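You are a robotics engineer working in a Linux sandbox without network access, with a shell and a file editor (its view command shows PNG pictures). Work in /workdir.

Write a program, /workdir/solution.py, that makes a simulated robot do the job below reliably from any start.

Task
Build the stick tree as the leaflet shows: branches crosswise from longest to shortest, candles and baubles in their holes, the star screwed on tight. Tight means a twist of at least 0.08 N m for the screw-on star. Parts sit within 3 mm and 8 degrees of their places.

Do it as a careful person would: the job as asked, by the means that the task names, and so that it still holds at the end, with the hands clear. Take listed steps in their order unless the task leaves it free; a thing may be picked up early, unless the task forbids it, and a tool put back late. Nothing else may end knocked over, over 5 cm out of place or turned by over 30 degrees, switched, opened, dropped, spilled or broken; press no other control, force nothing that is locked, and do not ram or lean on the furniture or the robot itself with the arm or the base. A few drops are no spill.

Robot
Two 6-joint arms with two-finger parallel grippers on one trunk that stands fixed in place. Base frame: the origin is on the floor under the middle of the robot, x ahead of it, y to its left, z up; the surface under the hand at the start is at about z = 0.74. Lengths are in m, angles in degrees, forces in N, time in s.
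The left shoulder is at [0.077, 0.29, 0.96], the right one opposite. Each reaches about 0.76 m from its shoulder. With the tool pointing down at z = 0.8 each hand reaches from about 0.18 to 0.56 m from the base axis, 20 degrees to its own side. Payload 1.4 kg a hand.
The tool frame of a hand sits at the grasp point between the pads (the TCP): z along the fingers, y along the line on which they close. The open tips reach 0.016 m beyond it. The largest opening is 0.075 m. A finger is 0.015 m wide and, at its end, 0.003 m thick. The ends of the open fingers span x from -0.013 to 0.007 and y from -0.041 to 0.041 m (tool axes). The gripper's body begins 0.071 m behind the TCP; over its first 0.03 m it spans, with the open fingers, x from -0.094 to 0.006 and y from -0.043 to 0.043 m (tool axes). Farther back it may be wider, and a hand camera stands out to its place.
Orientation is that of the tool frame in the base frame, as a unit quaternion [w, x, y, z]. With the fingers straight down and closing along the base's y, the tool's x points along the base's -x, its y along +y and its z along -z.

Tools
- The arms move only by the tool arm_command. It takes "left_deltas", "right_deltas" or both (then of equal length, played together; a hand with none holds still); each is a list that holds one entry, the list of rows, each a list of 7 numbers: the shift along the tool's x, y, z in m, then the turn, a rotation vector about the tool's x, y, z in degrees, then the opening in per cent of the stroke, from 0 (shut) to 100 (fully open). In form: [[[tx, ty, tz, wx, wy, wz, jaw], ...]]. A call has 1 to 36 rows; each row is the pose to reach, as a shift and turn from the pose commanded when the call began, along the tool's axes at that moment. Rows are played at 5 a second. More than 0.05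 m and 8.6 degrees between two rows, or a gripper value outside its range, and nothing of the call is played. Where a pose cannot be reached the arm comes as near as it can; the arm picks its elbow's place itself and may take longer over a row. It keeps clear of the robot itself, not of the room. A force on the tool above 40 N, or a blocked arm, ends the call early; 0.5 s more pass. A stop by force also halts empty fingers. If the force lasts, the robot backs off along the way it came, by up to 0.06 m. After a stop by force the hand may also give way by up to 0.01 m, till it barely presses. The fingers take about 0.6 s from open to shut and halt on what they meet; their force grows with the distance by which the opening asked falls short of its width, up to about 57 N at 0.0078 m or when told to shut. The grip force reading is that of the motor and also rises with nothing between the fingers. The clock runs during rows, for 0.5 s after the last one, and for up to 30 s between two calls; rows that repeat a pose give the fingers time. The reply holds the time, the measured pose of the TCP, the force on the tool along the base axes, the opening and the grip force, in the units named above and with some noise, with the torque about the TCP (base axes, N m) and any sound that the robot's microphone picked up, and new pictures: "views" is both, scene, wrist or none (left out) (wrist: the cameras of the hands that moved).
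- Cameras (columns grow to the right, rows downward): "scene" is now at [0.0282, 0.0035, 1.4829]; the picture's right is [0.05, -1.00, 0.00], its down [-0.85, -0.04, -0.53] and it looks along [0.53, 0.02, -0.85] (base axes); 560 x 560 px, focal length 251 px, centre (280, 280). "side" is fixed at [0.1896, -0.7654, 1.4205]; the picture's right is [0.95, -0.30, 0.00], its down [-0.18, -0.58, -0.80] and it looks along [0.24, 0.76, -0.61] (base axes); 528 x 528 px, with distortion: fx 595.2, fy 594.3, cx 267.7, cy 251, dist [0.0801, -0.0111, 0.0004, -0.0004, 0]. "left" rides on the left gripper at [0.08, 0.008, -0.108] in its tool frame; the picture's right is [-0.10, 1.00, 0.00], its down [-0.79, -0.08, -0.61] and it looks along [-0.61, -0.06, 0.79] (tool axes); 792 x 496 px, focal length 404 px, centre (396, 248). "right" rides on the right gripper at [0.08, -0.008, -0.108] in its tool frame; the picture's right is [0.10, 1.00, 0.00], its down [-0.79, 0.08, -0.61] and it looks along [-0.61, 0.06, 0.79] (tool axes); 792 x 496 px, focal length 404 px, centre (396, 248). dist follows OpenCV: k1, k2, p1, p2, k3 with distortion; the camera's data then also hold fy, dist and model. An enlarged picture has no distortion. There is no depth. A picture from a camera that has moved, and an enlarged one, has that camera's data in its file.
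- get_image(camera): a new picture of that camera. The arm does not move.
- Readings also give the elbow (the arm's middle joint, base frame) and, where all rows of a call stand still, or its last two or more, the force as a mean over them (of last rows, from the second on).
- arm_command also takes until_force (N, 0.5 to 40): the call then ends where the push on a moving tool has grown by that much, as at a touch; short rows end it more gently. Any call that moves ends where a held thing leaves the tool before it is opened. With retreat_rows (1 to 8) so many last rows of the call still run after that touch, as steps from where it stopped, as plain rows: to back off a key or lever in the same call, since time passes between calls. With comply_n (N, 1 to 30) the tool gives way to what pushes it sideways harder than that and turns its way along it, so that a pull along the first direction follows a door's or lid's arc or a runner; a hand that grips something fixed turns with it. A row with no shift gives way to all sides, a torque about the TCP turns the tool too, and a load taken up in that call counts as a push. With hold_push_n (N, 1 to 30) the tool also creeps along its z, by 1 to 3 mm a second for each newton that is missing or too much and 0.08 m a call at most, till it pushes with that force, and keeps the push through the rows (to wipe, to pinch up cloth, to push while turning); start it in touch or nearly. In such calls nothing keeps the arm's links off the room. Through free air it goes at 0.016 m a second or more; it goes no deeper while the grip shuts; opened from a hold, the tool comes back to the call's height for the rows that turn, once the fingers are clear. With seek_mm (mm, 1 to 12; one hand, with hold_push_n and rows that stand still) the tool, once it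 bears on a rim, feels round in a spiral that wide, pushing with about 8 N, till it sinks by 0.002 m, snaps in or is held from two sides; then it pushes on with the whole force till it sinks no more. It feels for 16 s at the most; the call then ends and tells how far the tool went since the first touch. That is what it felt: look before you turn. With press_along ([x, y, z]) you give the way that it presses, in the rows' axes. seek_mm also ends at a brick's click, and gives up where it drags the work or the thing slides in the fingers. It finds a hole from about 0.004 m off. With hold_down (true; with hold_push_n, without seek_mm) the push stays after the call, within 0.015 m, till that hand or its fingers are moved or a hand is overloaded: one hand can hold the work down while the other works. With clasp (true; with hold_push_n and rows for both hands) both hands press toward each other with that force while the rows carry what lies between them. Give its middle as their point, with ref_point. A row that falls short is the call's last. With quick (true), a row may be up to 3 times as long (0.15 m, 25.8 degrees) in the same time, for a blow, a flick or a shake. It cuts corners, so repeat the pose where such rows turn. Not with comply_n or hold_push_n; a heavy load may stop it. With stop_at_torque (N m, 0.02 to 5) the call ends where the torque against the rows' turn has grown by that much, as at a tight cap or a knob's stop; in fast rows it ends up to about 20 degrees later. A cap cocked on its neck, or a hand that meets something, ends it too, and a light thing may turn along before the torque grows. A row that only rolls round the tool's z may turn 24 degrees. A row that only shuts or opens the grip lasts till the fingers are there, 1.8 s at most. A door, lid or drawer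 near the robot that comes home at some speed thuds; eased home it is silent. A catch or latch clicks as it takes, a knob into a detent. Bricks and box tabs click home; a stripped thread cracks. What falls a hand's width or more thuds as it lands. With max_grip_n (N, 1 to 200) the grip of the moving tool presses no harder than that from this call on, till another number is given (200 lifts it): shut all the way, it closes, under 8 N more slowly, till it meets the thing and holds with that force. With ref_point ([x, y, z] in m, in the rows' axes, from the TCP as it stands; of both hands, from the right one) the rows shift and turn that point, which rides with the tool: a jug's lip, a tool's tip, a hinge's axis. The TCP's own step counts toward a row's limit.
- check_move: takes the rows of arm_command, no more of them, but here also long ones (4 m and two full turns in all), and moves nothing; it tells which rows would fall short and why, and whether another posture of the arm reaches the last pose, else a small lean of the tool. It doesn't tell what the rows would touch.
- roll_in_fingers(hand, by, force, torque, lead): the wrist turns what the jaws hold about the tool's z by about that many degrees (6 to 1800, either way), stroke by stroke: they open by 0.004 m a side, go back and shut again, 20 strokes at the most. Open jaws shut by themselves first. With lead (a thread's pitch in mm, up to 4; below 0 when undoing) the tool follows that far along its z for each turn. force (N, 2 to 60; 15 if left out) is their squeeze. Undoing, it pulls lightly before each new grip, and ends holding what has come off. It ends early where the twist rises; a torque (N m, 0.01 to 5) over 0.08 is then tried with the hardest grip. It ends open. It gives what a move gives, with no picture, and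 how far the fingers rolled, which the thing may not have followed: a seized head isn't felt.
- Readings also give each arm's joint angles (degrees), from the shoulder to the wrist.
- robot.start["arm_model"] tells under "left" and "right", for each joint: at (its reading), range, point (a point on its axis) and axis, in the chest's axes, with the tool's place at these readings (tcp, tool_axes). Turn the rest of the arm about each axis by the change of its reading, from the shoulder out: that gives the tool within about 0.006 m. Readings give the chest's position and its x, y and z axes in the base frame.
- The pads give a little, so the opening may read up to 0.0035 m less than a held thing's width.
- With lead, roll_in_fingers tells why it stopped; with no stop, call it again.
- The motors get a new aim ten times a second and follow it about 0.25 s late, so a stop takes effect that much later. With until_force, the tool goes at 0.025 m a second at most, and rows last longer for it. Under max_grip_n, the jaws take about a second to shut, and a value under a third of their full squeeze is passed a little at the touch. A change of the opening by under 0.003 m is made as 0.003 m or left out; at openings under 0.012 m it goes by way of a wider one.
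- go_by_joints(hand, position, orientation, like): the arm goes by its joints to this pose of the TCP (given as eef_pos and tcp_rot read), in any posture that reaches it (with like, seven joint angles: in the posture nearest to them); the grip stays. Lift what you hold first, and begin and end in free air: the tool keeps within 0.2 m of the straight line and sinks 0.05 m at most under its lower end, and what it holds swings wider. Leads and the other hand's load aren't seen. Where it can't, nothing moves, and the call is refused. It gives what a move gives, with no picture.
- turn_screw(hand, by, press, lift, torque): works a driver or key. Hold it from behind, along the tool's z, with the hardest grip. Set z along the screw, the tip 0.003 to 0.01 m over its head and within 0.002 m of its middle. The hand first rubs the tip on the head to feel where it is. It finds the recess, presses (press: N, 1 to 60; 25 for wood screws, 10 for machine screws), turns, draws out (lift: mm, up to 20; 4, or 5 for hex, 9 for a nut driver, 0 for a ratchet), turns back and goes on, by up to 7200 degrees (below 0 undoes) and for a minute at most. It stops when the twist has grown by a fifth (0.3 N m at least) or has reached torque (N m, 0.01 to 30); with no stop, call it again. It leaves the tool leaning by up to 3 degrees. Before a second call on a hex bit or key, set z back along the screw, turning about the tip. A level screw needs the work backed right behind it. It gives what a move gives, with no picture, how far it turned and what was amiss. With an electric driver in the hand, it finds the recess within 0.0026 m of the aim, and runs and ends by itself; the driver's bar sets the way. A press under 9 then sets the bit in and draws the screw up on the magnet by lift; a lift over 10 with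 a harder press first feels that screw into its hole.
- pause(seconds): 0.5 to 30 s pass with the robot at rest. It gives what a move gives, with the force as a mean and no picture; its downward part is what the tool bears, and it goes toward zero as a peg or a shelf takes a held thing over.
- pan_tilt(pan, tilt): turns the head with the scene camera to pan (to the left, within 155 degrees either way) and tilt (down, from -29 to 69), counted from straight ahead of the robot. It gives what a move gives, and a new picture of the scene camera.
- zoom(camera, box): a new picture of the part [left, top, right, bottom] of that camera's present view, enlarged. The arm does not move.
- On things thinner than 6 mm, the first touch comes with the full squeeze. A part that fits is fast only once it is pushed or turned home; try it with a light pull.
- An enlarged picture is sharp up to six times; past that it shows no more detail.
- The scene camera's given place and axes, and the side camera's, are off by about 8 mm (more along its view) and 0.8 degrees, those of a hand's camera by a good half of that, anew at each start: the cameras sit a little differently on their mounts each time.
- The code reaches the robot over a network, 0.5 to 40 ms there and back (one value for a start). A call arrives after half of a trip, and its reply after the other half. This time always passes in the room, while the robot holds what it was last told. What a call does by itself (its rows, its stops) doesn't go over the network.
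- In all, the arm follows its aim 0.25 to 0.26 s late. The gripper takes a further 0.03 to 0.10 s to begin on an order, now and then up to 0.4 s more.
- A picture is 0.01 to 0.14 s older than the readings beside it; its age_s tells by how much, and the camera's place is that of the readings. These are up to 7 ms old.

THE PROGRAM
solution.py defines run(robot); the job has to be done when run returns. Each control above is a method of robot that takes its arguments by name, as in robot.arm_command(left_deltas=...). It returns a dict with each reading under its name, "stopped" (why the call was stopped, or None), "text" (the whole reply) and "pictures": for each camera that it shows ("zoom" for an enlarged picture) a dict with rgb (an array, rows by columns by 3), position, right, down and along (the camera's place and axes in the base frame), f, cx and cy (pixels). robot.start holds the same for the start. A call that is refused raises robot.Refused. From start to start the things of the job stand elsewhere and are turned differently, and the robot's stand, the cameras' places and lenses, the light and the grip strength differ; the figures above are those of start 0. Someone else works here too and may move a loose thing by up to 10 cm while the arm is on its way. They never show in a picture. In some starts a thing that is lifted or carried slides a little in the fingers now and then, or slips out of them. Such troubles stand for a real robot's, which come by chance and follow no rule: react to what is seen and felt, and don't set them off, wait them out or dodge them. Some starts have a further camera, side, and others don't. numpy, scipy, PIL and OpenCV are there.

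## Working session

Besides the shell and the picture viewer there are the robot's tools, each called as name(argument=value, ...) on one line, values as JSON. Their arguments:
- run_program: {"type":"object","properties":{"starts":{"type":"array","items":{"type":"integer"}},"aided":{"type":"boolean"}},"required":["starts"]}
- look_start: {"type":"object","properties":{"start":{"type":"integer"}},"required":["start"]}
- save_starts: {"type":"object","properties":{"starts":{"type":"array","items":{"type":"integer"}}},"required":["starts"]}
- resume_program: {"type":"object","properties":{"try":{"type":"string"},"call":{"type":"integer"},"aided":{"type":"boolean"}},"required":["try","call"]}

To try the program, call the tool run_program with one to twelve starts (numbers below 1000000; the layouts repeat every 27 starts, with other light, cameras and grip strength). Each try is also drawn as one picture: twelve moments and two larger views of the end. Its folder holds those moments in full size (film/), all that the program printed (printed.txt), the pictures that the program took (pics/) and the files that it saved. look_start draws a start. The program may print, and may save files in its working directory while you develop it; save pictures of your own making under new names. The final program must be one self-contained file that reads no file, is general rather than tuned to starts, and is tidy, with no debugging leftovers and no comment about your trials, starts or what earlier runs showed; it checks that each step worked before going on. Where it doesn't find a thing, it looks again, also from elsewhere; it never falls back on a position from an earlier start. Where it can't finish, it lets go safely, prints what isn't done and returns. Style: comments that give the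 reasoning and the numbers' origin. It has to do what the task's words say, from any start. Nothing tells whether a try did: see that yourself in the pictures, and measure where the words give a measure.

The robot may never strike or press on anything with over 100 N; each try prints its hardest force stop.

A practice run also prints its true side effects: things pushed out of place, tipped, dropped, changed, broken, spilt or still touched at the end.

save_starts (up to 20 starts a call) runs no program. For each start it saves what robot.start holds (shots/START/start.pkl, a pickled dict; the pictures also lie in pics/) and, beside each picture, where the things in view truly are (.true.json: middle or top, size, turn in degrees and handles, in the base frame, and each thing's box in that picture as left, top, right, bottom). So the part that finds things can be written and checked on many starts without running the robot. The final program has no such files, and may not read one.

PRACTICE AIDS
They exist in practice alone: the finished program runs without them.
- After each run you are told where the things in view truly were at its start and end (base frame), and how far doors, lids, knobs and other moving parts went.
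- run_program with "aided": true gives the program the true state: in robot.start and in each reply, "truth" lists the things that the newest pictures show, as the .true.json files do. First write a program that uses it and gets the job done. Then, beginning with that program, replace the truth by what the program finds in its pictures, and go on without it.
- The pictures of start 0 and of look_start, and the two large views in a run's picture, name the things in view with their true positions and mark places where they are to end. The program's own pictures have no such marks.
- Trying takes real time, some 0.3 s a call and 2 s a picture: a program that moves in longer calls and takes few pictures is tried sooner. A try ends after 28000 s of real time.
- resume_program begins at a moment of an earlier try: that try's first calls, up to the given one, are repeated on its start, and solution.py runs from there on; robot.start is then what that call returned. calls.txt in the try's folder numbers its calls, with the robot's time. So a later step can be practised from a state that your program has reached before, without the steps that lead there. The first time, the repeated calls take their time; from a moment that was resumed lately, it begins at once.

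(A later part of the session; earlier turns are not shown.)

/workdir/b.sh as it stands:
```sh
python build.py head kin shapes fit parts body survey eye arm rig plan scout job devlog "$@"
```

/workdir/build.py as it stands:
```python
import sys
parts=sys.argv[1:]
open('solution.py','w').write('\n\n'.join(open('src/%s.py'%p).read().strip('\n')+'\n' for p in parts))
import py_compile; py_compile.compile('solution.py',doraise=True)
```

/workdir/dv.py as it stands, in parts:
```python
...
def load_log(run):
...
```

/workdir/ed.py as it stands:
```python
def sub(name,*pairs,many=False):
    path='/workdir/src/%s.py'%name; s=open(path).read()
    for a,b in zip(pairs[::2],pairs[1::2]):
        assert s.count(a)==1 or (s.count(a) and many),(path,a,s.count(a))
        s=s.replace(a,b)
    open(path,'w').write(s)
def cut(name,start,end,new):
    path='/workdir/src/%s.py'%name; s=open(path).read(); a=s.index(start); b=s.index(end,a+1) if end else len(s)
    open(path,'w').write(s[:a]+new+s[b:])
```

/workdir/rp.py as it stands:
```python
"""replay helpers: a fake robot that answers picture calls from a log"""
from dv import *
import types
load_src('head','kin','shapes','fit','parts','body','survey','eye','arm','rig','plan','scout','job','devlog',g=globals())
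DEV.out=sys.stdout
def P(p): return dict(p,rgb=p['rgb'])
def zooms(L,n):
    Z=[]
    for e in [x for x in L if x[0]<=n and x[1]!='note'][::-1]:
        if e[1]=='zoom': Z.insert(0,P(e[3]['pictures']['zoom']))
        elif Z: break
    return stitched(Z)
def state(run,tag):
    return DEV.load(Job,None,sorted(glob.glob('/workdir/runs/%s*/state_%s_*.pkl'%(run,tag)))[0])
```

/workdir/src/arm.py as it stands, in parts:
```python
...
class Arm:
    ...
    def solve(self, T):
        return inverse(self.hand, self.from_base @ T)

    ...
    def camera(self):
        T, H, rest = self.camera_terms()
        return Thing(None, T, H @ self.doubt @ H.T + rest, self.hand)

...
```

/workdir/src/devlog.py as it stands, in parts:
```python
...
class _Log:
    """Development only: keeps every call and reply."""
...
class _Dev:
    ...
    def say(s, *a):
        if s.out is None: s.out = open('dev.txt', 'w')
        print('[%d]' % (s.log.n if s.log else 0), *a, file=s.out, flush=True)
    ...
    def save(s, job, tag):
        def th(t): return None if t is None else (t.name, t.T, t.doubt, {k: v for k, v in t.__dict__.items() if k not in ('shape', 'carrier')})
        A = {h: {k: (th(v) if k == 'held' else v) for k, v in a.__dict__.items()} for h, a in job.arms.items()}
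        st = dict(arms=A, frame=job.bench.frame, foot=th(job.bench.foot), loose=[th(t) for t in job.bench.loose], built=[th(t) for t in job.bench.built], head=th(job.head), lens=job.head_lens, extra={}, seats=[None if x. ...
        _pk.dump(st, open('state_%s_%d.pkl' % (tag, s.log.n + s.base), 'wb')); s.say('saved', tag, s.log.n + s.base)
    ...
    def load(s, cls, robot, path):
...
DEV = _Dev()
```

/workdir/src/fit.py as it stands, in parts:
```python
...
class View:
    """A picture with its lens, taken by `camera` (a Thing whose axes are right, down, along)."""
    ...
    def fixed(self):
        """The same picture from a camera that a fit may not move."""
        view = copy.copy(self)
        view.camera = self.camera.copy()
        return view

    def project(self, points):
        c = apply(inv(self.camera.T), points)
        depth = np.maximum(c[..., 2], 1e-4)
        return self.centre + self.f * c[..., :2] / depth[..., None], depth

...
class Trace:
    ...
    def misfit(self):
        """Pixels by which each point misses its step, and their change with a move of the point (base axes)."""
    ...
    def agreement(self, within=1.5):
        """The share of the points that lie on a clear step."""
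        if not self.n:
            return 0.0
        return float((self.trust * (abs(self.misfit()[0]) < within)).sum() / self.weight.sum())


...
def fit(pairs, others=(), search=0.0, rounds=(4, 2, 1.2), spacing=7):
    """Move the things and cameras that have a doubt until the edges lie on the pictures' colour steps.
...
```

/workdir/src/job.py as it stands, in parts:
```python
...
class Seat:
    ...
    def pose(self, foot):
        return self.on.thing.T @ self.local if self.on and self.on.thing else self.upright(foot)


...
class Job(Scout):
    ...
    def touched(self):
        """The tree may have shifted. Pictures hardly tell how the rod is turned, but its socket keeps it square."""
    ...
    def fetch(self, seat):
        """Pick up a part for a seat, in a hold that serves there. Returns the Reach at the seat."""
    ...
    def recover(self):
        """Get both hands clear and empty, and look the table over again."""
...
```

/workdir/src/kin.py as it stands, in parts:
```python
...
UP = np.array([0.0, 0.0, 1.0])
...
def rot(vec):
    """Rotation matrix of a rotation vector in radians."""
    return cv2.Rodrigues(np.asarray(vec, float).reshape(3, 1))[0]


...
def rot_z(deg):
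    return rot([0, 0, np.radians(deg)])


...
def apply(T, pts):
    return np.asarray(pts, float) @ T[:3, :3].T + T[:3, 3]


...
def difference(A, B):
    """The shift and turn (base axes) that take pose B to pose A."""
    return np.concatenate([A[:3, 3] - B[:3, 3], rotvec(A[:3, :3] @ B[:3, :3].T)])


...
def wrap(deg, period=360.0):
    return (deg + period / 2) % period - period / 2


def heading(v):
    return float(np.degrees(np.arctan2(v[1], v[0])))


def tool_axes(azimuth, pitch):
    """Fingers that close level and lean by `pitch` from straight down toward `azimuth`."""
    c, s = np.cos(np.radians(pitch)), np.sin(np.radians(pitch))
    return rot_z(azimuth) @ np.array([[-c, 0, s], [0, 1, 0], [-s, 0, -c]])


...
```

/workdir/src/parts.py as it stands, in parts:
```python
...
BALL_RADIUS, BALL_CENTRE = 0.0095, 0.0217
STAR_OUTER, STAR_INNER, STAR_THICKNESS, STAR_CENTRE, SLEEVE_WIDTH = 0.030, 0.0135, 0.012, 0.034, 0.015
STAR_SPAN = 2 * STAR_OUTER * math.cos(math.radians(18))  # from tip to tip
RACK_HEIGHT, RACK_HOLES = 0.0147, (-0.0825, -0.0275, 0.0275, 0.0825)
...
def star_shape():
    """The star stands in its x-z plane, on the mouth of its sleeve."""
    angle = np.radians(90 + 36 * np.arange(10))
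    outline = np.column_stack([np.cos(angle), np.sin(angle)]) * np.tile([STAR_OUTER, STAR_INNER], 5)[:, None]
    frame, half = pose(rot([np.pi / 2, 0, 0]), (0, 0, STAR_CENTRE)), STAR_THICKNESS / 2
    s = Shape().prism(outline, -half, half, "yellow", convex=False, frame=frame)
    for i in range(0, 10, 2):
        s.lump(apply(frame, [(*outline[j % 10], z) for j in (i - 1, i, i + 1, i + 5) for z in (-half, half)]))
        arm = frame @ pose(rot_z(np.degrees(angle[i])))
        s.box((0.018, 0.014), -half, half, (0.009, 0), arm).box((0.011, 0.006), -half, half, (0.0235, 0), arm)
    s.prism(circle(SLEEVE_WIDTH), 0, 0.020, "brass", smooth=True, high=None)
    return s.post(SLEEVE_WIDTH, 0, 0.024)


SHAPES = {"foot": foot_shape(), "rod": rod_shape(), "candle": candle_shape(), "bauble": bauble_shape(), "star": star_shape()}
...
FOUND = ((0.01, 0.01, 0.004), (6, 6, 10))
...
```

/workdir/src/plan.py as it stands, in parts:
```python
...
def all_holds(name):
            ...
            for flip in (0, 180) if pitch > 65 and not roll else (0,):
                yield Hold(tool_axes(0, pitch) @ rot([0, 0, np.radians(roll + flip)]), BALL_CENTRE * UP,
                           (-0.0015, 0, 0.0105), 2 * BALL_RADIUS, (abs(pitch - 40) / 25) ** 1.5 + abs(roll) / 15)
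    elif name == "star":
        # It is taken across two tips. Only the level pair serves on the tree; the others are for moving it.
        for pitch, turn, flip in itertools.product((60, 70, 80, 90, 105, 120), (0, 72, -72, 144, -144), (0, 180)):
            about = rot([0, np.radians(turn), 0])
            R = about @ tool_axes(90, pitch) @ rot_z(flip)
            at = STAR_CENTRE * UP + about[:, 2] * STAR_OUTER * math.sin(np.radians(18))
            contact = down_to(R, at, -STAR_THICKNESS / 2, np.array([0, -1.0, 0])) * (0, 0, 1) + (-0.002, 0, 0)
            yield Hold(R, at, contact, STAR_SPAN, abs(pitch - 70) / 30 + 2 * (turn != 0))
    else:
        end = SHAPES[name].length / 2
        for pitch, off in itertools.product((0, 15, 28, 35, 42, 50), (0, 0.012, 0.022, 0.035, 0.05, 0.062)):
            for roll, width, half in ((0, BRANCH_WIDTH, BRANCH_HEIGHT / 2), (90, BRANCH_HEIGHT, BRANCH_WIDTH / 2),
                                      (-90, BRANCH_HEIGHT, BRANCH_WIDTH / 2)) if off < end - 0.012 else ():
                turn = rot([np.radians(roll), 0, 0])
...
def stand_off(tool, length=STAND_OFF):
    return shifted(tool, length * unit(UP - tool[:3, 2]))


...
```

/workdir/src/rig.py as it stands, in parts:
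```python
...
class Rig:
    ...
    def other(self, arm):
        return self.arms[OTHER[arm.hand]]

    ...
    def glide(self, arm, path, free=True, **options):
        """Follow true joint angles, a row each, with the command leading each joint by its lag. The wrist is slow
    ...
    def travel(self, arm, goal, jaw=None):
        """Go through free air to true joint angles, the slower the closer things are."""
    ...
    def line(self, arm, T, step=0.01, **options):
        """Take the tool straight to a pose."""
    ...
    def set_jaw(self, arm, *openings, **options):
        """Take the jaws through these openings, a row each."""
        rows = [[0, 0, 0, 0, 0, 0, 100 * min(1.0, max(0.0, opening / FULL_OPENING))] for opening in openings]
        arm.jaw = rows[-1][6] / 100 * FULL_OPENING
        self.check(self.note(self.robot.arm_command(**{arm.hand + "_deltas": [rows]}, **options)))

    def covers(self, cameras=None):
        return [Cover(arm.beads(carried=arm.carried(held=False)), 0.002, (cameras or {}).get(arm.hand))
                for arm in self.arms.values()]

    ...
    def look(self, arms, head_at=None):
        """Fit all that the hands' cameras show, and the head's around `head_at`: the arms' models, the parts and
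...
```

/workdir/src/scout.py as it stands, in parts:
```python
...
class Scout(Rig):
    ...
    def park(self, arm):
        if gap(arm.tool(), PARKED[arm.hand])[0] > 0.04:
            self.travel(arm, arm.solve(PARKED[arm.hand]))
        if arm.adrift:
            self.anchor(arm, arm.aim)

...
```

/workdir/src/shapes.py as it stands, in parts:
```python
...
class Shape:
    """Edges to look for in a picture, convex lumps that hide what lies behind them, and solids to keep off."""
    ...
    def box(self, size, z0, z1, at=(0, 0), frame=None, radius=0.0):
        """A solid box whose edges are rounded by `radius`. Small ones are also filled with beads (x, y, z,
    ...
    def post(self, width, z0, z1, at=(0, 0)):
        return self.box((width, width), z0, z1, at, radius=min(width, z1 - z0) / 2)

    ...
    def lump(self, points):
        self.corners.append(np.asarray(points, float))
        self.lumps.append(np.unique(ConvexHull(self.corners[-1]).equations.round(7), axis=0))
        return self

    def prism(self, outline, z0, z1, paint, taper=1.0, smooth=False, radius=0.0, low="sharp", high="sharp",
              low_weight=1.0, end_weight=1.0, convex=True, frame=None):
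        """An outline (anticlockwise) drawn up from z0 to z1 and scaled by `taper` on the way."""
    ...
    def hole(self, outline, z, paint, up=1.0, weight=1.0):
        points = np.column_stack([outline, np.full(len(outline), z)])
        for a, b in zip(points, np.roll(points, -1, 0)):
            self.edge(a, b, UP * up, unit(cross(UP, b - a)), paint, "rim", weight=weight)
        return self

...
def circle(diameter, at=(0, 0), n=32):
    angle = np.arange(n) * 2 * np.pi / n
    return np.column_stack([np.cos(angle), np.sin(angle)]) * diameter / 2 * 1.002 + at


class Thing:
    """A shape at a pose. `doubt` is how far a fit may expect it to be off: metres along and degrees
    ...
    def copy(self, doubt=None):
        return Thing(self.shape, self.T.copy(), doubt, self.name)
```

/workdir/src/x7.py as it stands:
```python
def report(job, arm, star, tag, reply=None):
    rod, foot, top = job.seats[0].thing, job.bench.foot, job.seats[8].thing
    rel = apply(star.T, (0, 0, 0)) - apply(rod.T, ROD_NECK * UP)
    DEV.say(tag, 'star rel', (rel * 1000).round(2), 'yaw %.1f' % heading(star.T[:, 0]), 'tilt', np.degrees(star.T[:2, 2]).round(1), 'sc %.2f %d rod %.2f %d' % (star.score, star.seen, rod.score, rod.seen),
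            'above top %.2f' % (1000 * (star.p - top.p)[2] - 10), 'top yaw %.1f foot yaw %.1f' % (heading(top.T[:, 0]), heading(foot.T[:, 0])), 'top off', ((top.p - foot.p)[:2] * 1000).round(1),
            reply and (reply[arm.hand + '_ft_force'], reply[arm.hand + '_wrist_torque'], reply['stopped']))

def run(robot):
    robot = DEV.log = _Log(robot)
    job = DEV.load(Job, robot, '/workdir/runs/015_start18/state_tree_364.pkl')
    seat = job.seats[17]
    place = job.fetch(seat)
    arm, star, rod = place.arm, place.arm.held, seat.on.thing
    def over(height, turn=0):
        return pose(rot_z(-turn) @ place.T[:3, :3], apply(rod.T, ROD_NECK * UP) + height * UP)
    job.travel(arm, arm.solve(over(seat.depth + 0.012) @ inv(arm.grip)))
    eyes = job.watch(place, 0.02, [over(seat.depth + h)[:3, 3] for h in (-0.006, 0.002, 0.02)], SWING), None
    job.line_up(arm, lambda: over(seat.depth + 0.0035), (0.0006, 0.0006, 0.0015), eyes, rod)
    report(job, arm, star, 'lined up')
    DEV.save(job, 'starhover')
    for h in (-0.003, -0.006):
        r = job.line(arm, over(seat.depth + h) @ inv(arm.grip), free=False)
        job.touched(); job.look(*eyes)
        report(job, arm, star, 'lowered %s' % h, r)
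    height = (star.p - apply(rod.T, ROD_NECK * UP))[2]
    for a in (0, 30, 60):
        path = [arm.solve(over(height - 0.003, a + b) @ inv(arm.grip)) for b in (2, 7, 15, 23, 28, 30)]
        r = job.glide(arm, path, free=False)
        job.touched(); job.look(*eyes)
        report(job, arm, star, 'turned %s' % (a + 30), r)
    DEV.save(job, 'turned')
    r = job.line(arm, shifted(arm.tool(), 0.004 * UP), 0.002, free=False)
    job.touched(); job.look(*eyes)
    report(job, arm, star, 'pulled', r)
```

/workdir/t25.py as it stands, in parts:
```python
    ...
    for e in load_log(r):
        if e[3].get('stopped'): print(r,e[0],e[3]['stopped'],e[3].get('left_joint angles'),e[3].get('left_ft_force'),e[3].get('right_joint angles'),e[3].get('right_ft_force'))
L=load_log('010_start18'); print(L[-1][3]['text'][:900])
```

View /workdir/tmp/a.png

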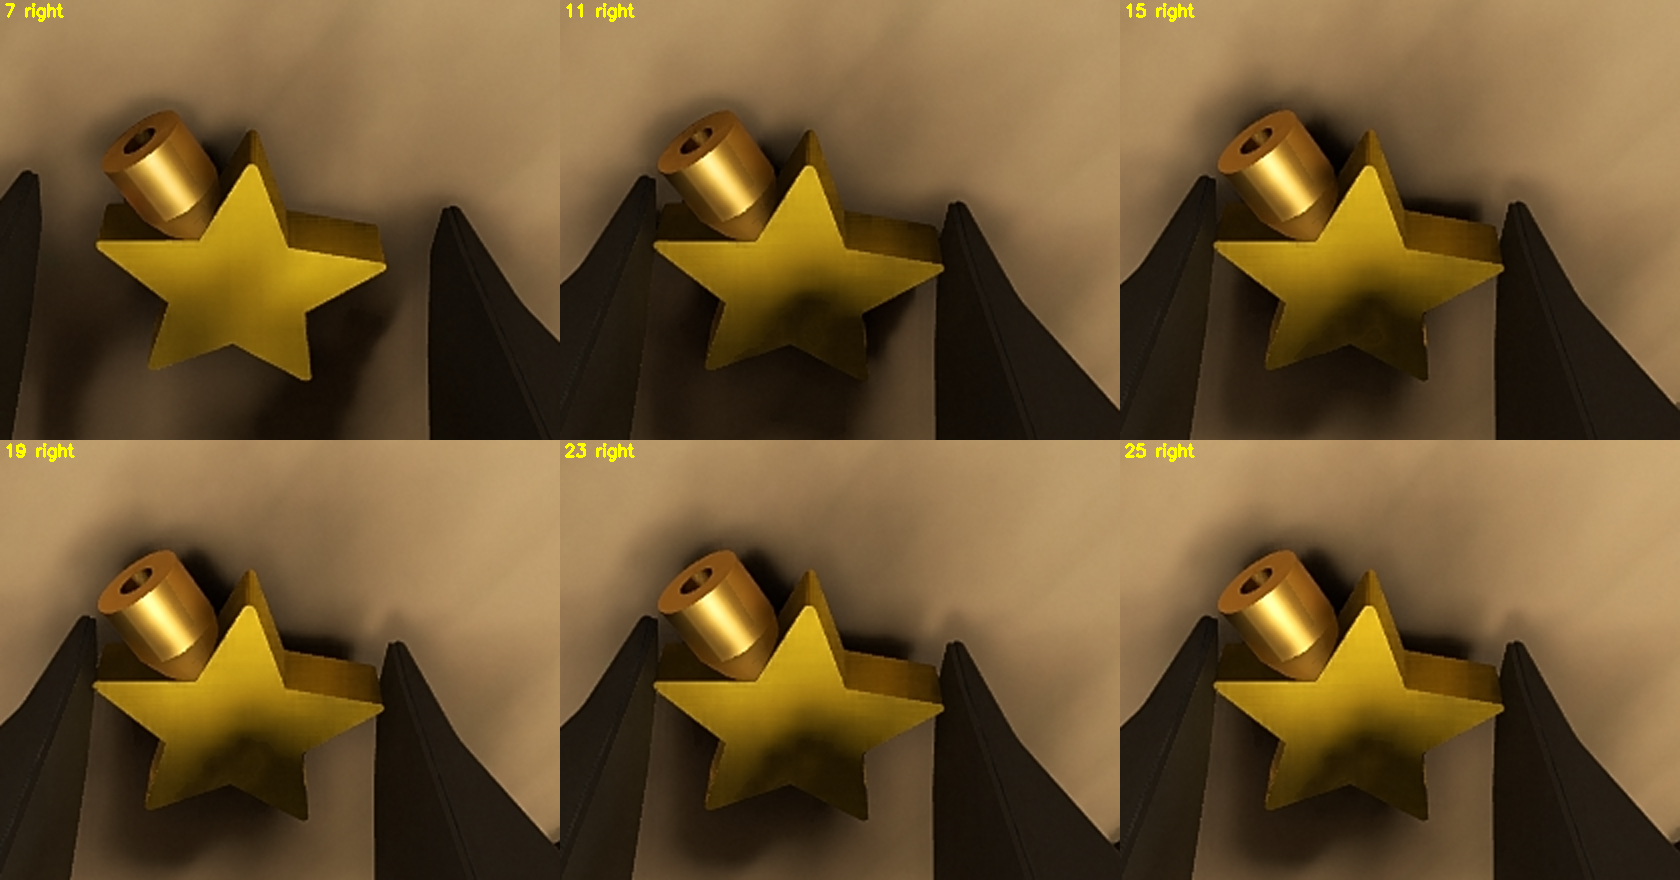

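```bash
cd /workdir; export OMP_NUM_THREADS=1; python3 - <<'E'
from ed import *
sub('parts','STAR_SPAN = 2 * STAR_OUTER * math.cos(math.radians(18))  # from tip to tip','STAR_SPAN = 0.0548  # across two of its rounded tips',
'''    s.prism(circle(SLEEVE_WIDTH), 0, 0.020, "brass", smooth=True, high=None)
''','''    s.prism(circle(SLEEVE_WIDTH), 0, 0.014, "brass", smooth=True, high=None)
    s.prism(circle(SLEEVE_WIDTH), 0.014, 0.021, "brass", taper=0.55, smooth=True, low=None, high=None)
''')
sub('x7','''    place = job.fetch(seat)
''','''    for i in range(3):
        try:
            place = job.fetch(seat); break
        except Trouble as t:
            DEV.say('TROUBLE', t); job.recover()
''')
E
cat > t42.py <<'E'
from rp import *
job=state('020','atstar'); L=load_log('020')
star=[t for t in job.bench.loose if t.name=='star'][0]; arm=job.arms['right']
e=[e for e in L if e[1]=='get_image' and e[0]==7][0]; view=View(P(e[3]['pictures']['right']),arm.camera()).fixed()
star.doubt=FOUND
tr=fit([(view,star)],job.covers(),0.003,(3,2,1.2),2)
print(agreement(tr),star.T)
im=cv2.resize(view.rgb[120:340,270:550],None,fx=4,fy=4,interpolation=cv2.INTER_CUBIC).copy()
for u,v in view.project(apply(star.T,tr[0].local))[0]: cv2.circle(im,(int((u-270+.5)*4-.5),int((v-120+.5)*4-.5)),1,(0,255,255),-1)
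cv2.imwrite('tmp/a.png',im[...,::-1])
E
python3 t42.py; sh b.sh x7
```

```text
0.8198034065449006 [[-0.3798 -0.0329  0.9245  0.4757]
 [-0.9248  0.0395 -0.3785 -0.3496]
 [-0.024  -0.9987 -0.0454  0.7561]
 [ 0.      0.      0.      1.    ]]
```

View /workdir/tmp/a.png

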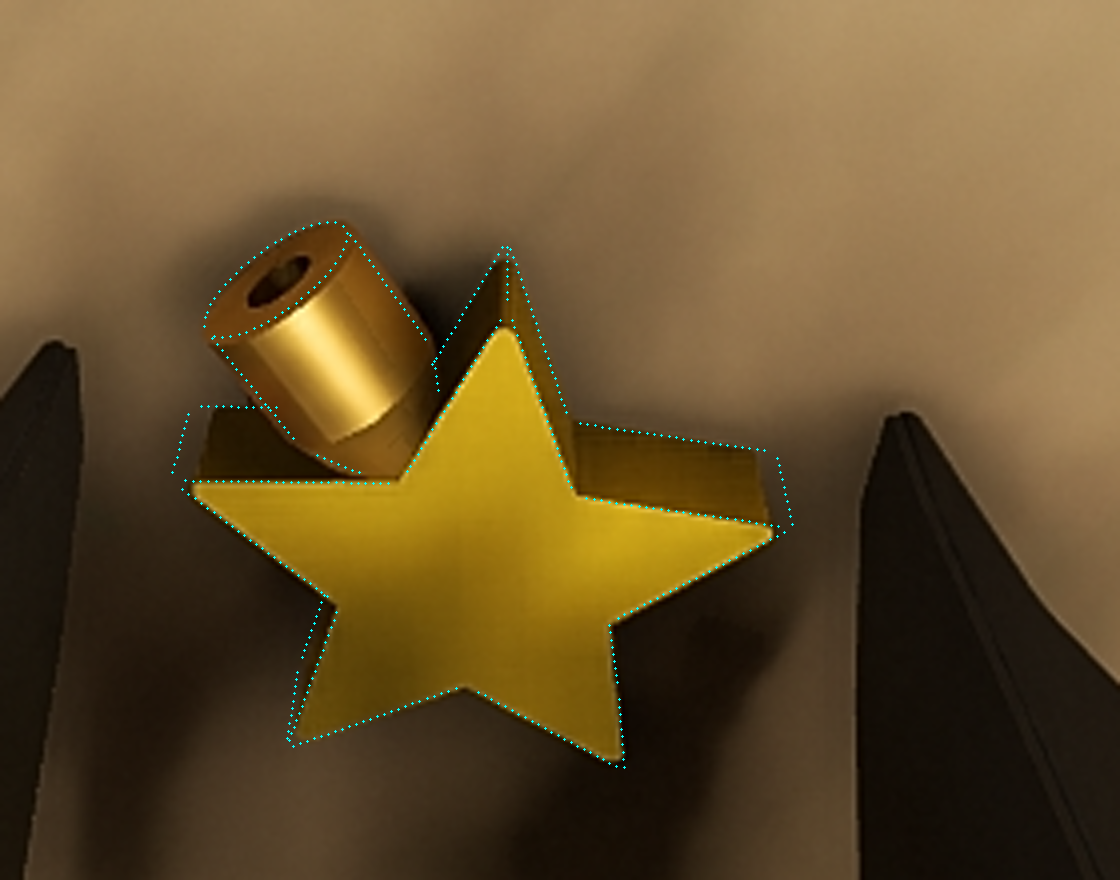

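```bash
cd /workdir; export OMP_NUM_THREADS=1; sed -n 1,174p src/shapes.py | grep -n -A12 "def prism\|def hole" | head -70; grep -n -A8 "def misfit\|def agreement" src/fit.py
```

```text
49:    def prism(self, outline, z0, z1, paint, taper=1.0, smooth=False, radius=0.0, low="sharp", high="sharp",
50-              low_weight=1.0, end_weight=1.0, convex=True, frame=None):
51-        """An outline (anticlockwise) drawn up from z0 to z1 and scaled by `taper` on the way."""
52-        F = np.eye(4) if frame is None else frame
53-        outline = np.asarray(outline, float)
54-        lo = apply(F, np.column_stack([outline, np.full(len(outline), z0)]))
55-        hi = apply(F, np.column_stack([outline * taper, np.full(len(outline), z1)]))
56-        normals = cross(np.roll(lo, -1, 0) - lo, hi - lo)
57-        normals /= np.linalg.norm(normals, axis=1, keepdims=True)
58-        up = F[:3, 2]
59-        for i, n in enumerate(normals):
60-            j = (i + 1) % len(normals)
61-            if cross(n, normals[j]) @ up > 0:
--
73:    def hole(self, outline, z, paint, up=1.0, weight=1.0):
74-        points = np.column_stack([outline, np.full(len(outline), z)])
75-        for a, b in zip(points, np.roll(points, -1, 0)):
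76-            self.edge(a, b, UP * up, unit(cross(UP, b - a)), paint, "rim", weight=weight)
77-        return self
78-
79-    def ball(self, centre, r, paint):
80-        self.balls.append((np.asarray(centre, float), r, PAINTS.index(paint)))
81-        corners = [p for p in itertools.product((-1, 0, 1), repeat=3) if any(p)]
82-        return self.lump([centre + r * unit(p) for p in corners])
83-
84-    def outline_points(self, eye, spacing):
85-        """Points on the edges that face a camera at `eye`, `spacing` (an angle) apart: their places,
173:    def misfit(self):
174-        """Pixels by which each point misses its step, and their change with a move of the point (base axes)."""
175-        view = self.view
176-        points = apply(self.thing.T, self.local)
177-        uv, depth = view.project(points)
178-        slant = ((uv - view.centre) * self.normal).sum(1)
179-        rate = np.column_stack([self.normal * view.f, -slant]) / depth[:, None] @ view.camera.T[:3, :3].T
180-        return (uv * self.normal).sum(1) - self.found, rate, points
181-
182:    def agreement(self, within=1.5):
183-        """The share of the points that lie on a clear step."""
184-        if not self.n:
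185-            return 0.0
186-        return float((self.trust * (abs(self.misfit()[0]) < within)).sum() / self.weight.sum())
187-
188-
189-def doubt_matrix(doubt):
190-    if isinstance(doubt, np.ndarray):
```

```bash
cd /workdir; export OMP_NUM_THREADS=1; sed -n 61,72p src/shapes.py; python3 - <<'E'
from ed import *
cut('parts','''    angle = np.radians(90 + 36''','''    s.prism(circle(SLEEVE_WIDTH), 0, 0.014''','''    frame, half = pose(rot([np.pi / 2, 0, 0]), (0, 0, STAR_CENTRE)), STAR_THICKNESS / 2
    arms = [pose(rot_z(90 + 72 * i)) for i in range(5)]
    notch = STAR_INNER * np.array([math.cos(math.pi / 5), math.sin(math.pi / 5), 0])
    ray = np.array([(STAR_OUTER, -STAR_TIP / 2, 0), (STAR_OUTER, STAR_TIP / 2, 0), notch])
    outline = np.vstack([apply(arm, ray) for arm in arms])[:, :2]
    s = Shape().prism(outline, -half, half, "yellow", convex=False, frame=frame)
    for arm in arms:
        s.lump(apply(frame @ arm, [p + z * UP for p in (*ray, notch * (1, -1, 1), -notch * (1, 0, 0)) for z in (-half, half)]))
        s.box((0.018, 0.014), -half, half, (0.009, 0), frame @ arm).box((0.01, 0.006), -half, half, (0.023, 0), frame @ arm)
''')
sub('parts','''STAR_OUTER, STAR_INNER, STAR_THICKNESS, STAR_CENTRE, SLEEVE_WIDTH = 0.030, 0.0135, 0.012, 0.034, 0.015
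STAR_SPAN = 0.0548  # across two of its rounded tips''','''STAR_OUTER, STAR_INNER, STAR_TIP, STAR_THICKNESS, STAR_CENTRE = 0.0285, 0.0135, 0.0012, 0.012, 0.034
STAR_SPAN, SLEEVE_WIDTH = 0.0548, 0.015  # the span is that across two tips''',
'''    return s.post(SLEEVE_WIDTH, 0, 0.024)''','''    return s.hole(circle(0.0063), 0, "brass", -1).post(SLEEVE_WIDTH, 0, 0.02)''')
E
cat > t42.py <<'E'
from rp import *
job=state('020','atstar'); L=load_log('020')
star=[t for t in job.bench.loose if t.name=='star'][0]; arm=job.arms['right']
e=[e for e in L if e[1]=='get_image' and e[0]==7][0]; view=View(P(e[3]['pictures']['right']),arm.camera()).fixed()
T0=star.T.copy(); G=globals()
def cost():
    t=Thing(star_shape(),T0.copy(),FOUND); tr=fit([(view,t)],job.covers(),0.002,(3,2,1.2),2)[0]
    m=np.minimum(abs(tr.misfit()[0]),1.5); return (tr.trust*m**2).sum()/tr.trust.sum(),t,tr
for it in range(2):
  for k,d in (('STAR_OUTER',2e-4),('STAR_INNER',2e-4),('STAR_TIP',3e-4),('STAR_THICKNESS',2e-4),('STAR_CENTRE',3e-4),('SLEEVE_WIDTH',3e-4)):
    v=G[k]; c=[]
    for s in (-2,-1,0,1,2): G[k]=v+s*d; c.append(cost()[0])
    G[k]=v+(np.argmin(c)-2)*d; print(k,round(G[k],4),np.round(c,3))
c,star,tr=cost(); print(agreement([tr]))
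im=cv2.resize(view.rgb[120:340,270:550],None,fx=3,fy=3,interpolation=cv2.INTER_CUBIC).copy()
for u,v in view.project(apply(star.T,tr.local))[0]: cv2.circle(im,(int((u-270+.5)*3),int((v-120+.5)*3)),1,(0,255,255),-1)
cv2.imwrite('tmp/a.png',im[...,::-1])
E
python3 t42.py
```

```text
            if cross(n, normals[j]) @ up > 0:
                self.edge(lo[j], hi[j], n, normals[j], paint, "smooth" if smooth else "sharp", radius)
            weight = end_weight if abs(n[0]) > 0.99 else 1.0
            if high:
                self.edge(hi[i], hi[j], n, up, paint, high, radius, weight)
            if low:
                self.edge(lo[i], lo[j], n, -up, paint, low, radius * (low == "sharp"), weight * low_weight)
        if convex:
            step = max(1, len(lo) // 8)
            self.lump(np.vstack([lo[::step], hi[::step]]))
        return self

STAR_OUTER 0.0281 [0.594 0.594 0.594 0.594 0.594]
STAR_INNER 0.0131 [0.594 0.594 0.594 0.594 0.594]
STAR_TIP 0.0006 [0.594 0.594 0.594 0.594 0.594]
STAR_THICKNESS 0.0116 [0.594 0.594 0.594 0.594 0.594]
STAR_CENTRE 0.0334 [0.594 0.594 0.594 0.594 0.594]
SLEEVE_WIDTH 0.0144 [0.594 0.594 0.594 0.594 0.594]
STAR_OUTER 0.0277 [0.594 0.594 0.594 0.594 0.594]
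STAR_INNER 0.0127 [0.594 0.594 0.594 0.594 0.594]
STAR_TIP 0.0 [0.594 0.594 0.594 0.594 0.594]
STAR_THICKNESS 0.0112 [0.594 0.594 0.594 0.594 0.594]
STAR_CENTRE 0.0328 [0.594 0.594 0.594 0.594 0.594]
SLEEVE_WIDTH 0.0138 [0.594 0.594 0.594 0.594 0.594]
0.8611348450183869
```

```bash
cd /workdir; export OMP_NUM_THREADS=1; sed -i 's/G=globals()/G=star_shape.__globals__/' t42.py; python3 t42.py | tail -7
```

```text
STAR_OUTER 0.0281 [0.283 0.23  0.2   0.228 0.276]
STAR_INNER 0.0139 [0.333 0.237 0.2   0.202 0.271]
STAR_TIP 0.0015 [0.324 0.232 0.2   0.225 0.272]
STAR_THICKNESS 0.0122 [0.217 0.204 0.2   0.215 0.234]
STAR_CENTRE 0.034 [0.285 0.219 0.2   0.282 0.425]
SLEEVE_WIDTH 0.0162 [0.341 0.282 0.2   0.148 0.125]
0.9618516266345978
```

```bash
cd /workdir; export OMP_NUM_THREADS=1; python3 - <<'E'
from ed import *
sub('parts','0.0285, 0.0135, 0.0012, 0.012, 0.034','0.0282, 0.0139, 0.0015, 0.012, 0.034','STAR_SPAN, SLEEVE_WIDTH = 0.0548, 0.015','STAR_SPAN, SLEEVE_WIDTH = 0.0548, 0.016')
sub('plan','STAR_OUTER * math.sin(np.radians(18))','STAR_OUTER * math.sin(math.pi / 10)')
E
sh b.sh x7
```

```text
(no output)
```

resume_program(try="015_start18", call=364, aided=true)

```text
start 18: the program ran to its end; ended at 611 s after 44 calls; force stops 0; side effects: tree star is still touched; picture: runs/021_start18/film.png
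truly, at the start (base frame, m): square trunk rod middle [0.624, 0.025, 0.855], turned -90.0 degrees; tree branch middle [0.499, 0.212, 0.759], turned -90.0 degrees; tree branch middle [0.559, -0.312, 0.759], turned -90.0 degrees; tree branch middle [0.439, -0.312, 0.759], turned -90.0 degrees; tree branch middle [0.559, 0.212, 0.759], turned -90.0 degrees; tree branch middle [0.36, 0.05, 0.759], turned 131.0 degrees; tree branch middle [0.331, -0.172, 0.759], turned 123.0 degrees; tree branch middle [0.346, -0.295, 0.759], turned 7.0 degrees; tree branch middle [0.388, 0.176, 0.759], turned -57.0 degrees; wooden candle middle [0.622, 0.115, 0.783], turned -90.0 degrees; wooden candle middle [0.622, -0.215, 0.783], turned -90.0 degrees; wooden candle middle [0.622, 0.17, 0.783], turned -90.0 degrees; wooden candle middle [0.622, -0.27, 0.783], turned -90.0 degrees; wooden bauble middle [0.45, 0.085, 0.764], turned -122.0 degrees; wooden bauble middle [0.611, -0.18, 0.764], turned 83.0 degrees; wooden bauble middle [0.418, 0.322, 0.764], turned 50.0 degrees
truly, at the end (base frame, m): square trunk rod middle [0.499, -0.05, 0.875], turned -93.0 degrees; tree branch middle [0.499, -0.05, 0.819], turned -90.0 degrees; tree branch middle [0.499, -0.05, 0.839], turned -1.0 degrees; tree branch middle [0.499, -0.05, 0.859], turned 89.0 degrees; tree branch middle [0.499, -0.05, 0.879], turned -2.0 degrees; tree branch middle [0.499, -0.05, 0.899], turned 88.0 degrees; tree branch middle [0.498, -0.05, 0.919], turned 178.0 degrees; tree branch middle [0.498, -0.05, 0.939], turned 87.0 degrees; tree branch middle [0.498, -0.05, 0.959], turned -3.0 degrees; wooden candle middle [0.622, 0.115, 0.783], turned -90.0 degrees; wooden candle middle [0.622, -0.215, 0.783], turned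 -90.0 degrees; wooden candle middle [0.622, 0.17, 0.783], turned -90.0 degrees; wooden candle middle [0.622, -0.27, 0.783], turned -90.0 degrees; wooden bauble middle [0.611, -0.18, 0.764], turned 83.0 degrees; wooden bauble middle [0.418, 0.322, 0.764], turned 50.0 degrees; wooden bauble middle [0.36, -0.397, 0.764], turned -108.0 degrees
```

```bash
cd /workdir; export OMP_NUM_THREADS=1; grep -v "held\|settle" runs/021_start18/dev.txt | cut -c1-290; N=$(grep "lined up" runs/021_start18/dev.txt | sed 's/^\[\([0-9]*\)\].*/\1/'); python3 lk.py 021 0.9 2 $N 44
```

```text
[0] fetch star right cost 6.9 play 0.008 0.008
[1] travel right 10 rows, miss [ 0.6  0.5 -0.6] [ 0.09 -0.07 -0.24 -0.4   0.    0.12] None
[2] pick star score 0.93 seen 81 moved 0.0035 0.7
[4] pick star score 0.96 seen 100 moved 0.0032 0.7
[6] at grip [1.5 0.4 0.5] opening 0.0711 asked 0.0708
[7] gripped 0.0536 0.0548
[9] lifted 0.95 124 grip off [ -0.6   0.1  -0.7  -1.7   2.9 -13.7]
[10] travel right 22 rows, miss [1.5 0.7 0.8] [ 0.07  0.14  0.36  0.06 -0.16  0.1 ] star
[11] travel left 12 rows, miss [-0.4  0.8 -2.3] [ 0.02 -0.07 -0.5  -0.19  0.12  0.  ] None
[13] line up star score 0.92 184 on 0.55 20 [-0.46  0.96 -8.45] [ 0.1  0.5 -0.3]
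[19] line up star score 0.93 181 on 0.69 16 [ 0.41 -0.19  1.66] [ 0.2 -0.2  0.1]
[23] line up star score 0.94 183 on 0.72 18 [ 0.72 -0.24 -0.99] [-0.1  0.1 -0.4]
[26] line up star score 0.94 182 on 0.67 18 [-0.38  0.21  0.06] [0.  0.1 0.2]
[26] lined up star rel [ 0.38 -0.21 13.44] yaw -15.1 tilt [-0.1  0. ] sc 0.94 182 rod 0.67 18 above top 15.44 top yaw 0.2 foot yaw 0.1 top off [-0.5 -1.1] None
[26] saved starhover 390
[29] lowered -0.003 star rel [ 0.56 -0.09  8.  ] yaw -15.0 tilt [-0.6 -0.2] sc 0.94 182 rod 0.50 12 above top 10.16 top yaw 0.3 foot yaw 0.1 top off [-0.4 -1.2] ([0.3, 0.3, 2.6], [-0.01, 0.04, -0.05], None)
[32] lowered -0.006 star rel [ 0.67 -0.29  5.5 ] yaw -14.8 tilt [-0.2  0.3] sc 0.94 174 rod 0.38 9 above top 7.70 top yaw 0.4 foot yaw 0.1 top off [-0.1 -0.7] ([-1.8, -0.2, 2.5], [-0.1, 0.06, 0.0], None)
[35] turned 30 star rel [-0.89  0.    5.13] yaw -44.3 tilt [-0.7  0.2] sc 0.90 144 rod 0.36 8 above top 7.31 top yaw -1.3 foot yaw 0.1 top off [-1.2 -0.8] ([2.2, 0.0, -1.1], [-0.12, 0.17, 0.03], None)
[38] turned 60 star rel [0.34 0.86 5.63] yaw -74.2 tilt [0.1 0.6] sc 0.89 126 rod 0.25 4 above top 7.60 top yaw -2.0 foot yaw 0.1 top off [-0.5  0.2] ([-1.9, -2.1, 0.3], [0.06, -0.09, 0.09], None)
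[41] turned 90 star rel [ 2.23 -0.7   6.64] yaw -104.8 tilt [ 0.  -0.1] sc 0.96 109 rod 0.12 2 above top 8.58 top yaw -2.0 foot yaw 0.1 top off [-0.3 -0.1] ([-1.4, -3.6, 0.6], [0.04, -0.19, 0.08], None)
[41] saved turned 405
[44] pulled star rel [ 2.19 -0.84  6.97] yaw -105.1 tilt [-0.   0.1] sc 0.95 111 rod 0.12 2 above top 8.95 top yaw -2.2 foot yaw 0.1 top off [-0.4 -0.2] ([0.7, 0.3, -4.4], [0.13, -0.26, 0.02], None)
```

View /workdir/tmp/a.png

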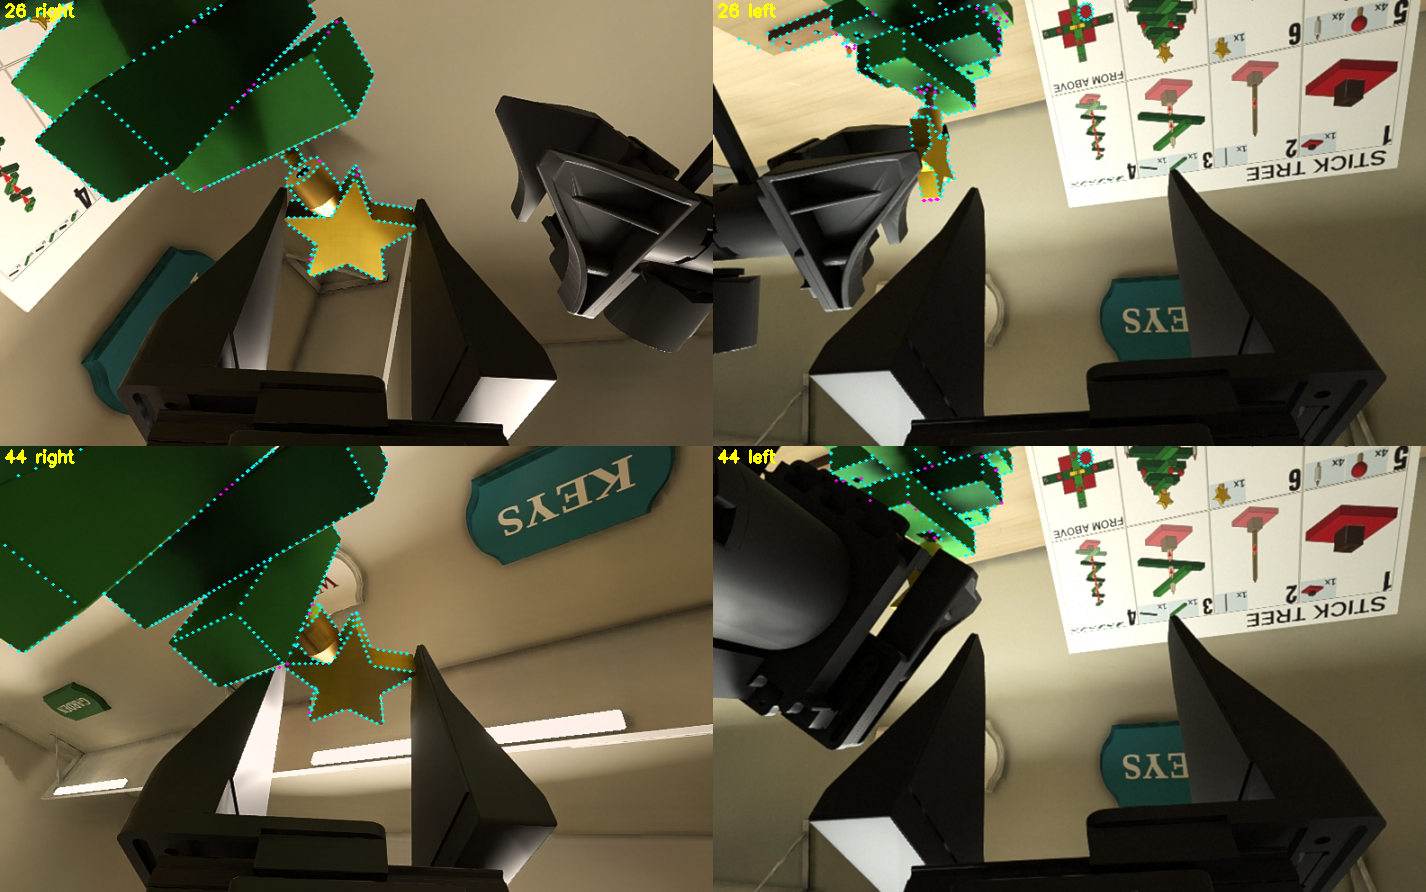

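```bash
cd /workdir; export OMP_NUM_THREADS=1; cat > src/x9.py <<'E'
def report(job, arm, star, tag, reply=None):
    rod, foot, top = job.seats[0].thing, job.bench.foot, job.seats[8].thing
    DEV.say(tag, 'star rel', ((star.p - top.p - 0.01 * UP) * 1000).round(2), 'yaw %.1f' % heading(star.T[:, 0]), 'tilt', np.degrees(star.T[:2, 2]).round(1), 'sc %.2f %d' % (star.score, star.seen),
            'top yaw %.1f foot yaw %.1f' % (heading(top.T[:, 0]), heading(foot.T[:, 0])), 'top off', ((top.p - foot.p)[:2] * 1000).round(1), 'op', arm.opening,
            reply and (reply[arm.hand + '_ft_force'], reply[arm.hand + '_wrist_torque'], reply['stopped']))

def run(robot):
    robot = DEV.log = _Log(robot)
    job = DEV.load(Job, robot, '/workdir/runs/021_start18/state_turned_405.pkl')
    arm = job.arms['right']; star, arm.held = arm.held, None
    top = job.seats[8].thing
    job.set_jaw(arm, 0.054, 0.06, 0.075, 0.075)
    job.line(arm, stand_off(arm.tool()), 0.008)
    job.bench.built.append(star); job.seats[17].thing = star
    job.touched(); star.doubt = ((0.003,) * 3, (3, 3, 5))
    job.look([arm, job.other(arm)]); report(job, arm, star, 'released')
    job.park(job.other(arm))
    middle = heading(star.p - arm.shoulder)
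    def tool(az):
        R = tool_axes(az, 60)
        return pose(R, apply(star.T, 0.0427 * UP) - R @ (-0.004, 0, 0.006))
    def swing(a, b, **kw):
        n = 3 + int(abs(b - a) / 6)
        s = (1 - np.cos(np.linspace(0, np.pi, n + 1)[1:])) / 2
        return job.glide(arm, [arm.solve(tool(a + (b - a) * t)) for t in s], **kw)
    now = None
    for stroke in range(30):
        start = middle + 10 + wrap(heading(star.T[:, 0]) - middle - 10, 90)
        if now is None:
            job.travel(arm, arm.solve(stand_off(tool(start))))
            job.line(arm, tool(start), 0.008)
        else:
            swing(now, start)
        job.look([arm]); report(job, arm, star, 'ready %d az %.0f miss %s' % (stroke, start, (difference(arm.tool(), tool(start))[:3] * 1000).round(1)))
        if stroke % 4 == 0: DEV.save(job, 'stroke%d' % stroke)
        job.set_jaw(arm, 0, 0, 0, max_grip_n=8)
        before = arm.tool(); yaw0 = heading(top.T[:, 0])
        try:
            r = swing(start, middle - 45, free=False, stop_at_torque=0.15)
        except Trouble as t:
            r = None; DEV.say('STOP', t)
        DEV.say('   swung', 'op', arm.opening, r and (r['right_ft_force'], r['right_wrist_torque'], [l for l in r['text'].split('\n') if 'sound' in l]), (difference(arm.tool(), tool(middle - 45))[:3] * 1000).round(1))
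        now = heading(arm.tool()[:, 2])
        star.T = pose(rot_z(now - start) @ star.T[:3, :3], star.p)
        job.set_jaw(arm, 0.075, 0.075, 0.075)
        job.touched(); star.doubt = ((0.002,) * 3, (2, 2, 6)); top.doubt = ((0.002, 0.002, 0.001), (1.5, 1.5, 5))
        job.look([arm]); report(job, arm, star, '   after')
        if abs(heading(top.T[:, 0])) > 14 or star.score < 0.4: break
E
sh b.sh x9
```

```text
(no output)
```

resume_program(try="021_start18", call=405, aided=true)

```text
start 18: the program ran to its end; ended at 1146 s after 186 calls; force stops 0; side effects: none; picture: runs/022_start18/film.png
truly, at the start (base frame, m): square trunk rod middle [0.624, 0.025, 0.855], turned -90.0 degrees; tree branch middle [0.499, 0.212, 0.759], turned -90.0 degrees; tree branch middle [0.559, -0.312, 0.759], turned -90.0 degrees; tree branch middle [0.439, -0.312, 0.759], turned -90.0 degrees; tree branch middle [0.559, 0.212, 0.759], turned -90.0 degrees; tree branch middle [0.36, 0.05, 0.759], turned 131.0 degrees; tree branch middle [0.331, -0.172, 0.759], turned 123.0 degrees; tree branch middle [0.346, -0.295, 0.759], turned 7.0 degrees; tree branch middle [0.388, 0.176, 0.759], turned -57.0 degrees; wooden candle middle [0.622, 0.115, 0.783], turned -90.0 degrees; wooden candle middle [0.622, -0.215, 0.783], turned -90.0 degrees; wooden candle middle [0.622, 0.17, 0.783], turned -90.0 degrees; wooden candle middle [0.622, -0.27, 0.783], turned -90.0 degrees; wooden bauble middle [0.45, 0.085, 0.764], turned -122.0 degrees; wooden bauble middle [0.611, -0.18, 0.764], turned 83.0 degrees; wooden bauble middle [0.418, 0.322, 0.764], turned 50.0 degrees
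truly, at the end (base frame, m): square trunk rod middle [0.508, -0.031, 0.875], turned 97.0 degrees; tree branch middle [0.508, -0.031, 0.819], turned 98.0 degrees; tree branch middle [0.508, -0.031, 0.839], turned -172.0 degrees; tree branch middle [0.508, -0.031, 0.859], turned -82.0 degrees; tree branch middle [0.508, -0.032, 0.879], turned -173.0 degrees; tree branch middle [0.508, -0.032, 0.899], turned -83.0 degrees; tree branch middle [0.507, -0.032, 0.919], turned 6.0 degrees; tree branch middle [0.507, -0.032, 0.939], turned -84.0 degrees; tree branch middle [0.507, -0.032, 0.959], turned -174.0 degrees; wooden candle middle [0.622, 0.115, 0.783], turned -90.0 degrees; wooden candle middle [0.622, -0.215, 0.783], turned -90.0 degrees; wooden candle middle [0.622, 0.17, 0.783], turned -90.0 degrees; wooden candle middle [0.622, -0.27, 0.783], turned -90.0 degrees; wooden bauble middle [0.611, -0.18, 0.764], turned 83.0 degrees; wooden bauble middle [0.418, 0.322, 0.764], turned 50.0 degrees; wooden bauble middle [0.36, -0.397, 0.764], turned -108.0 degrees
```

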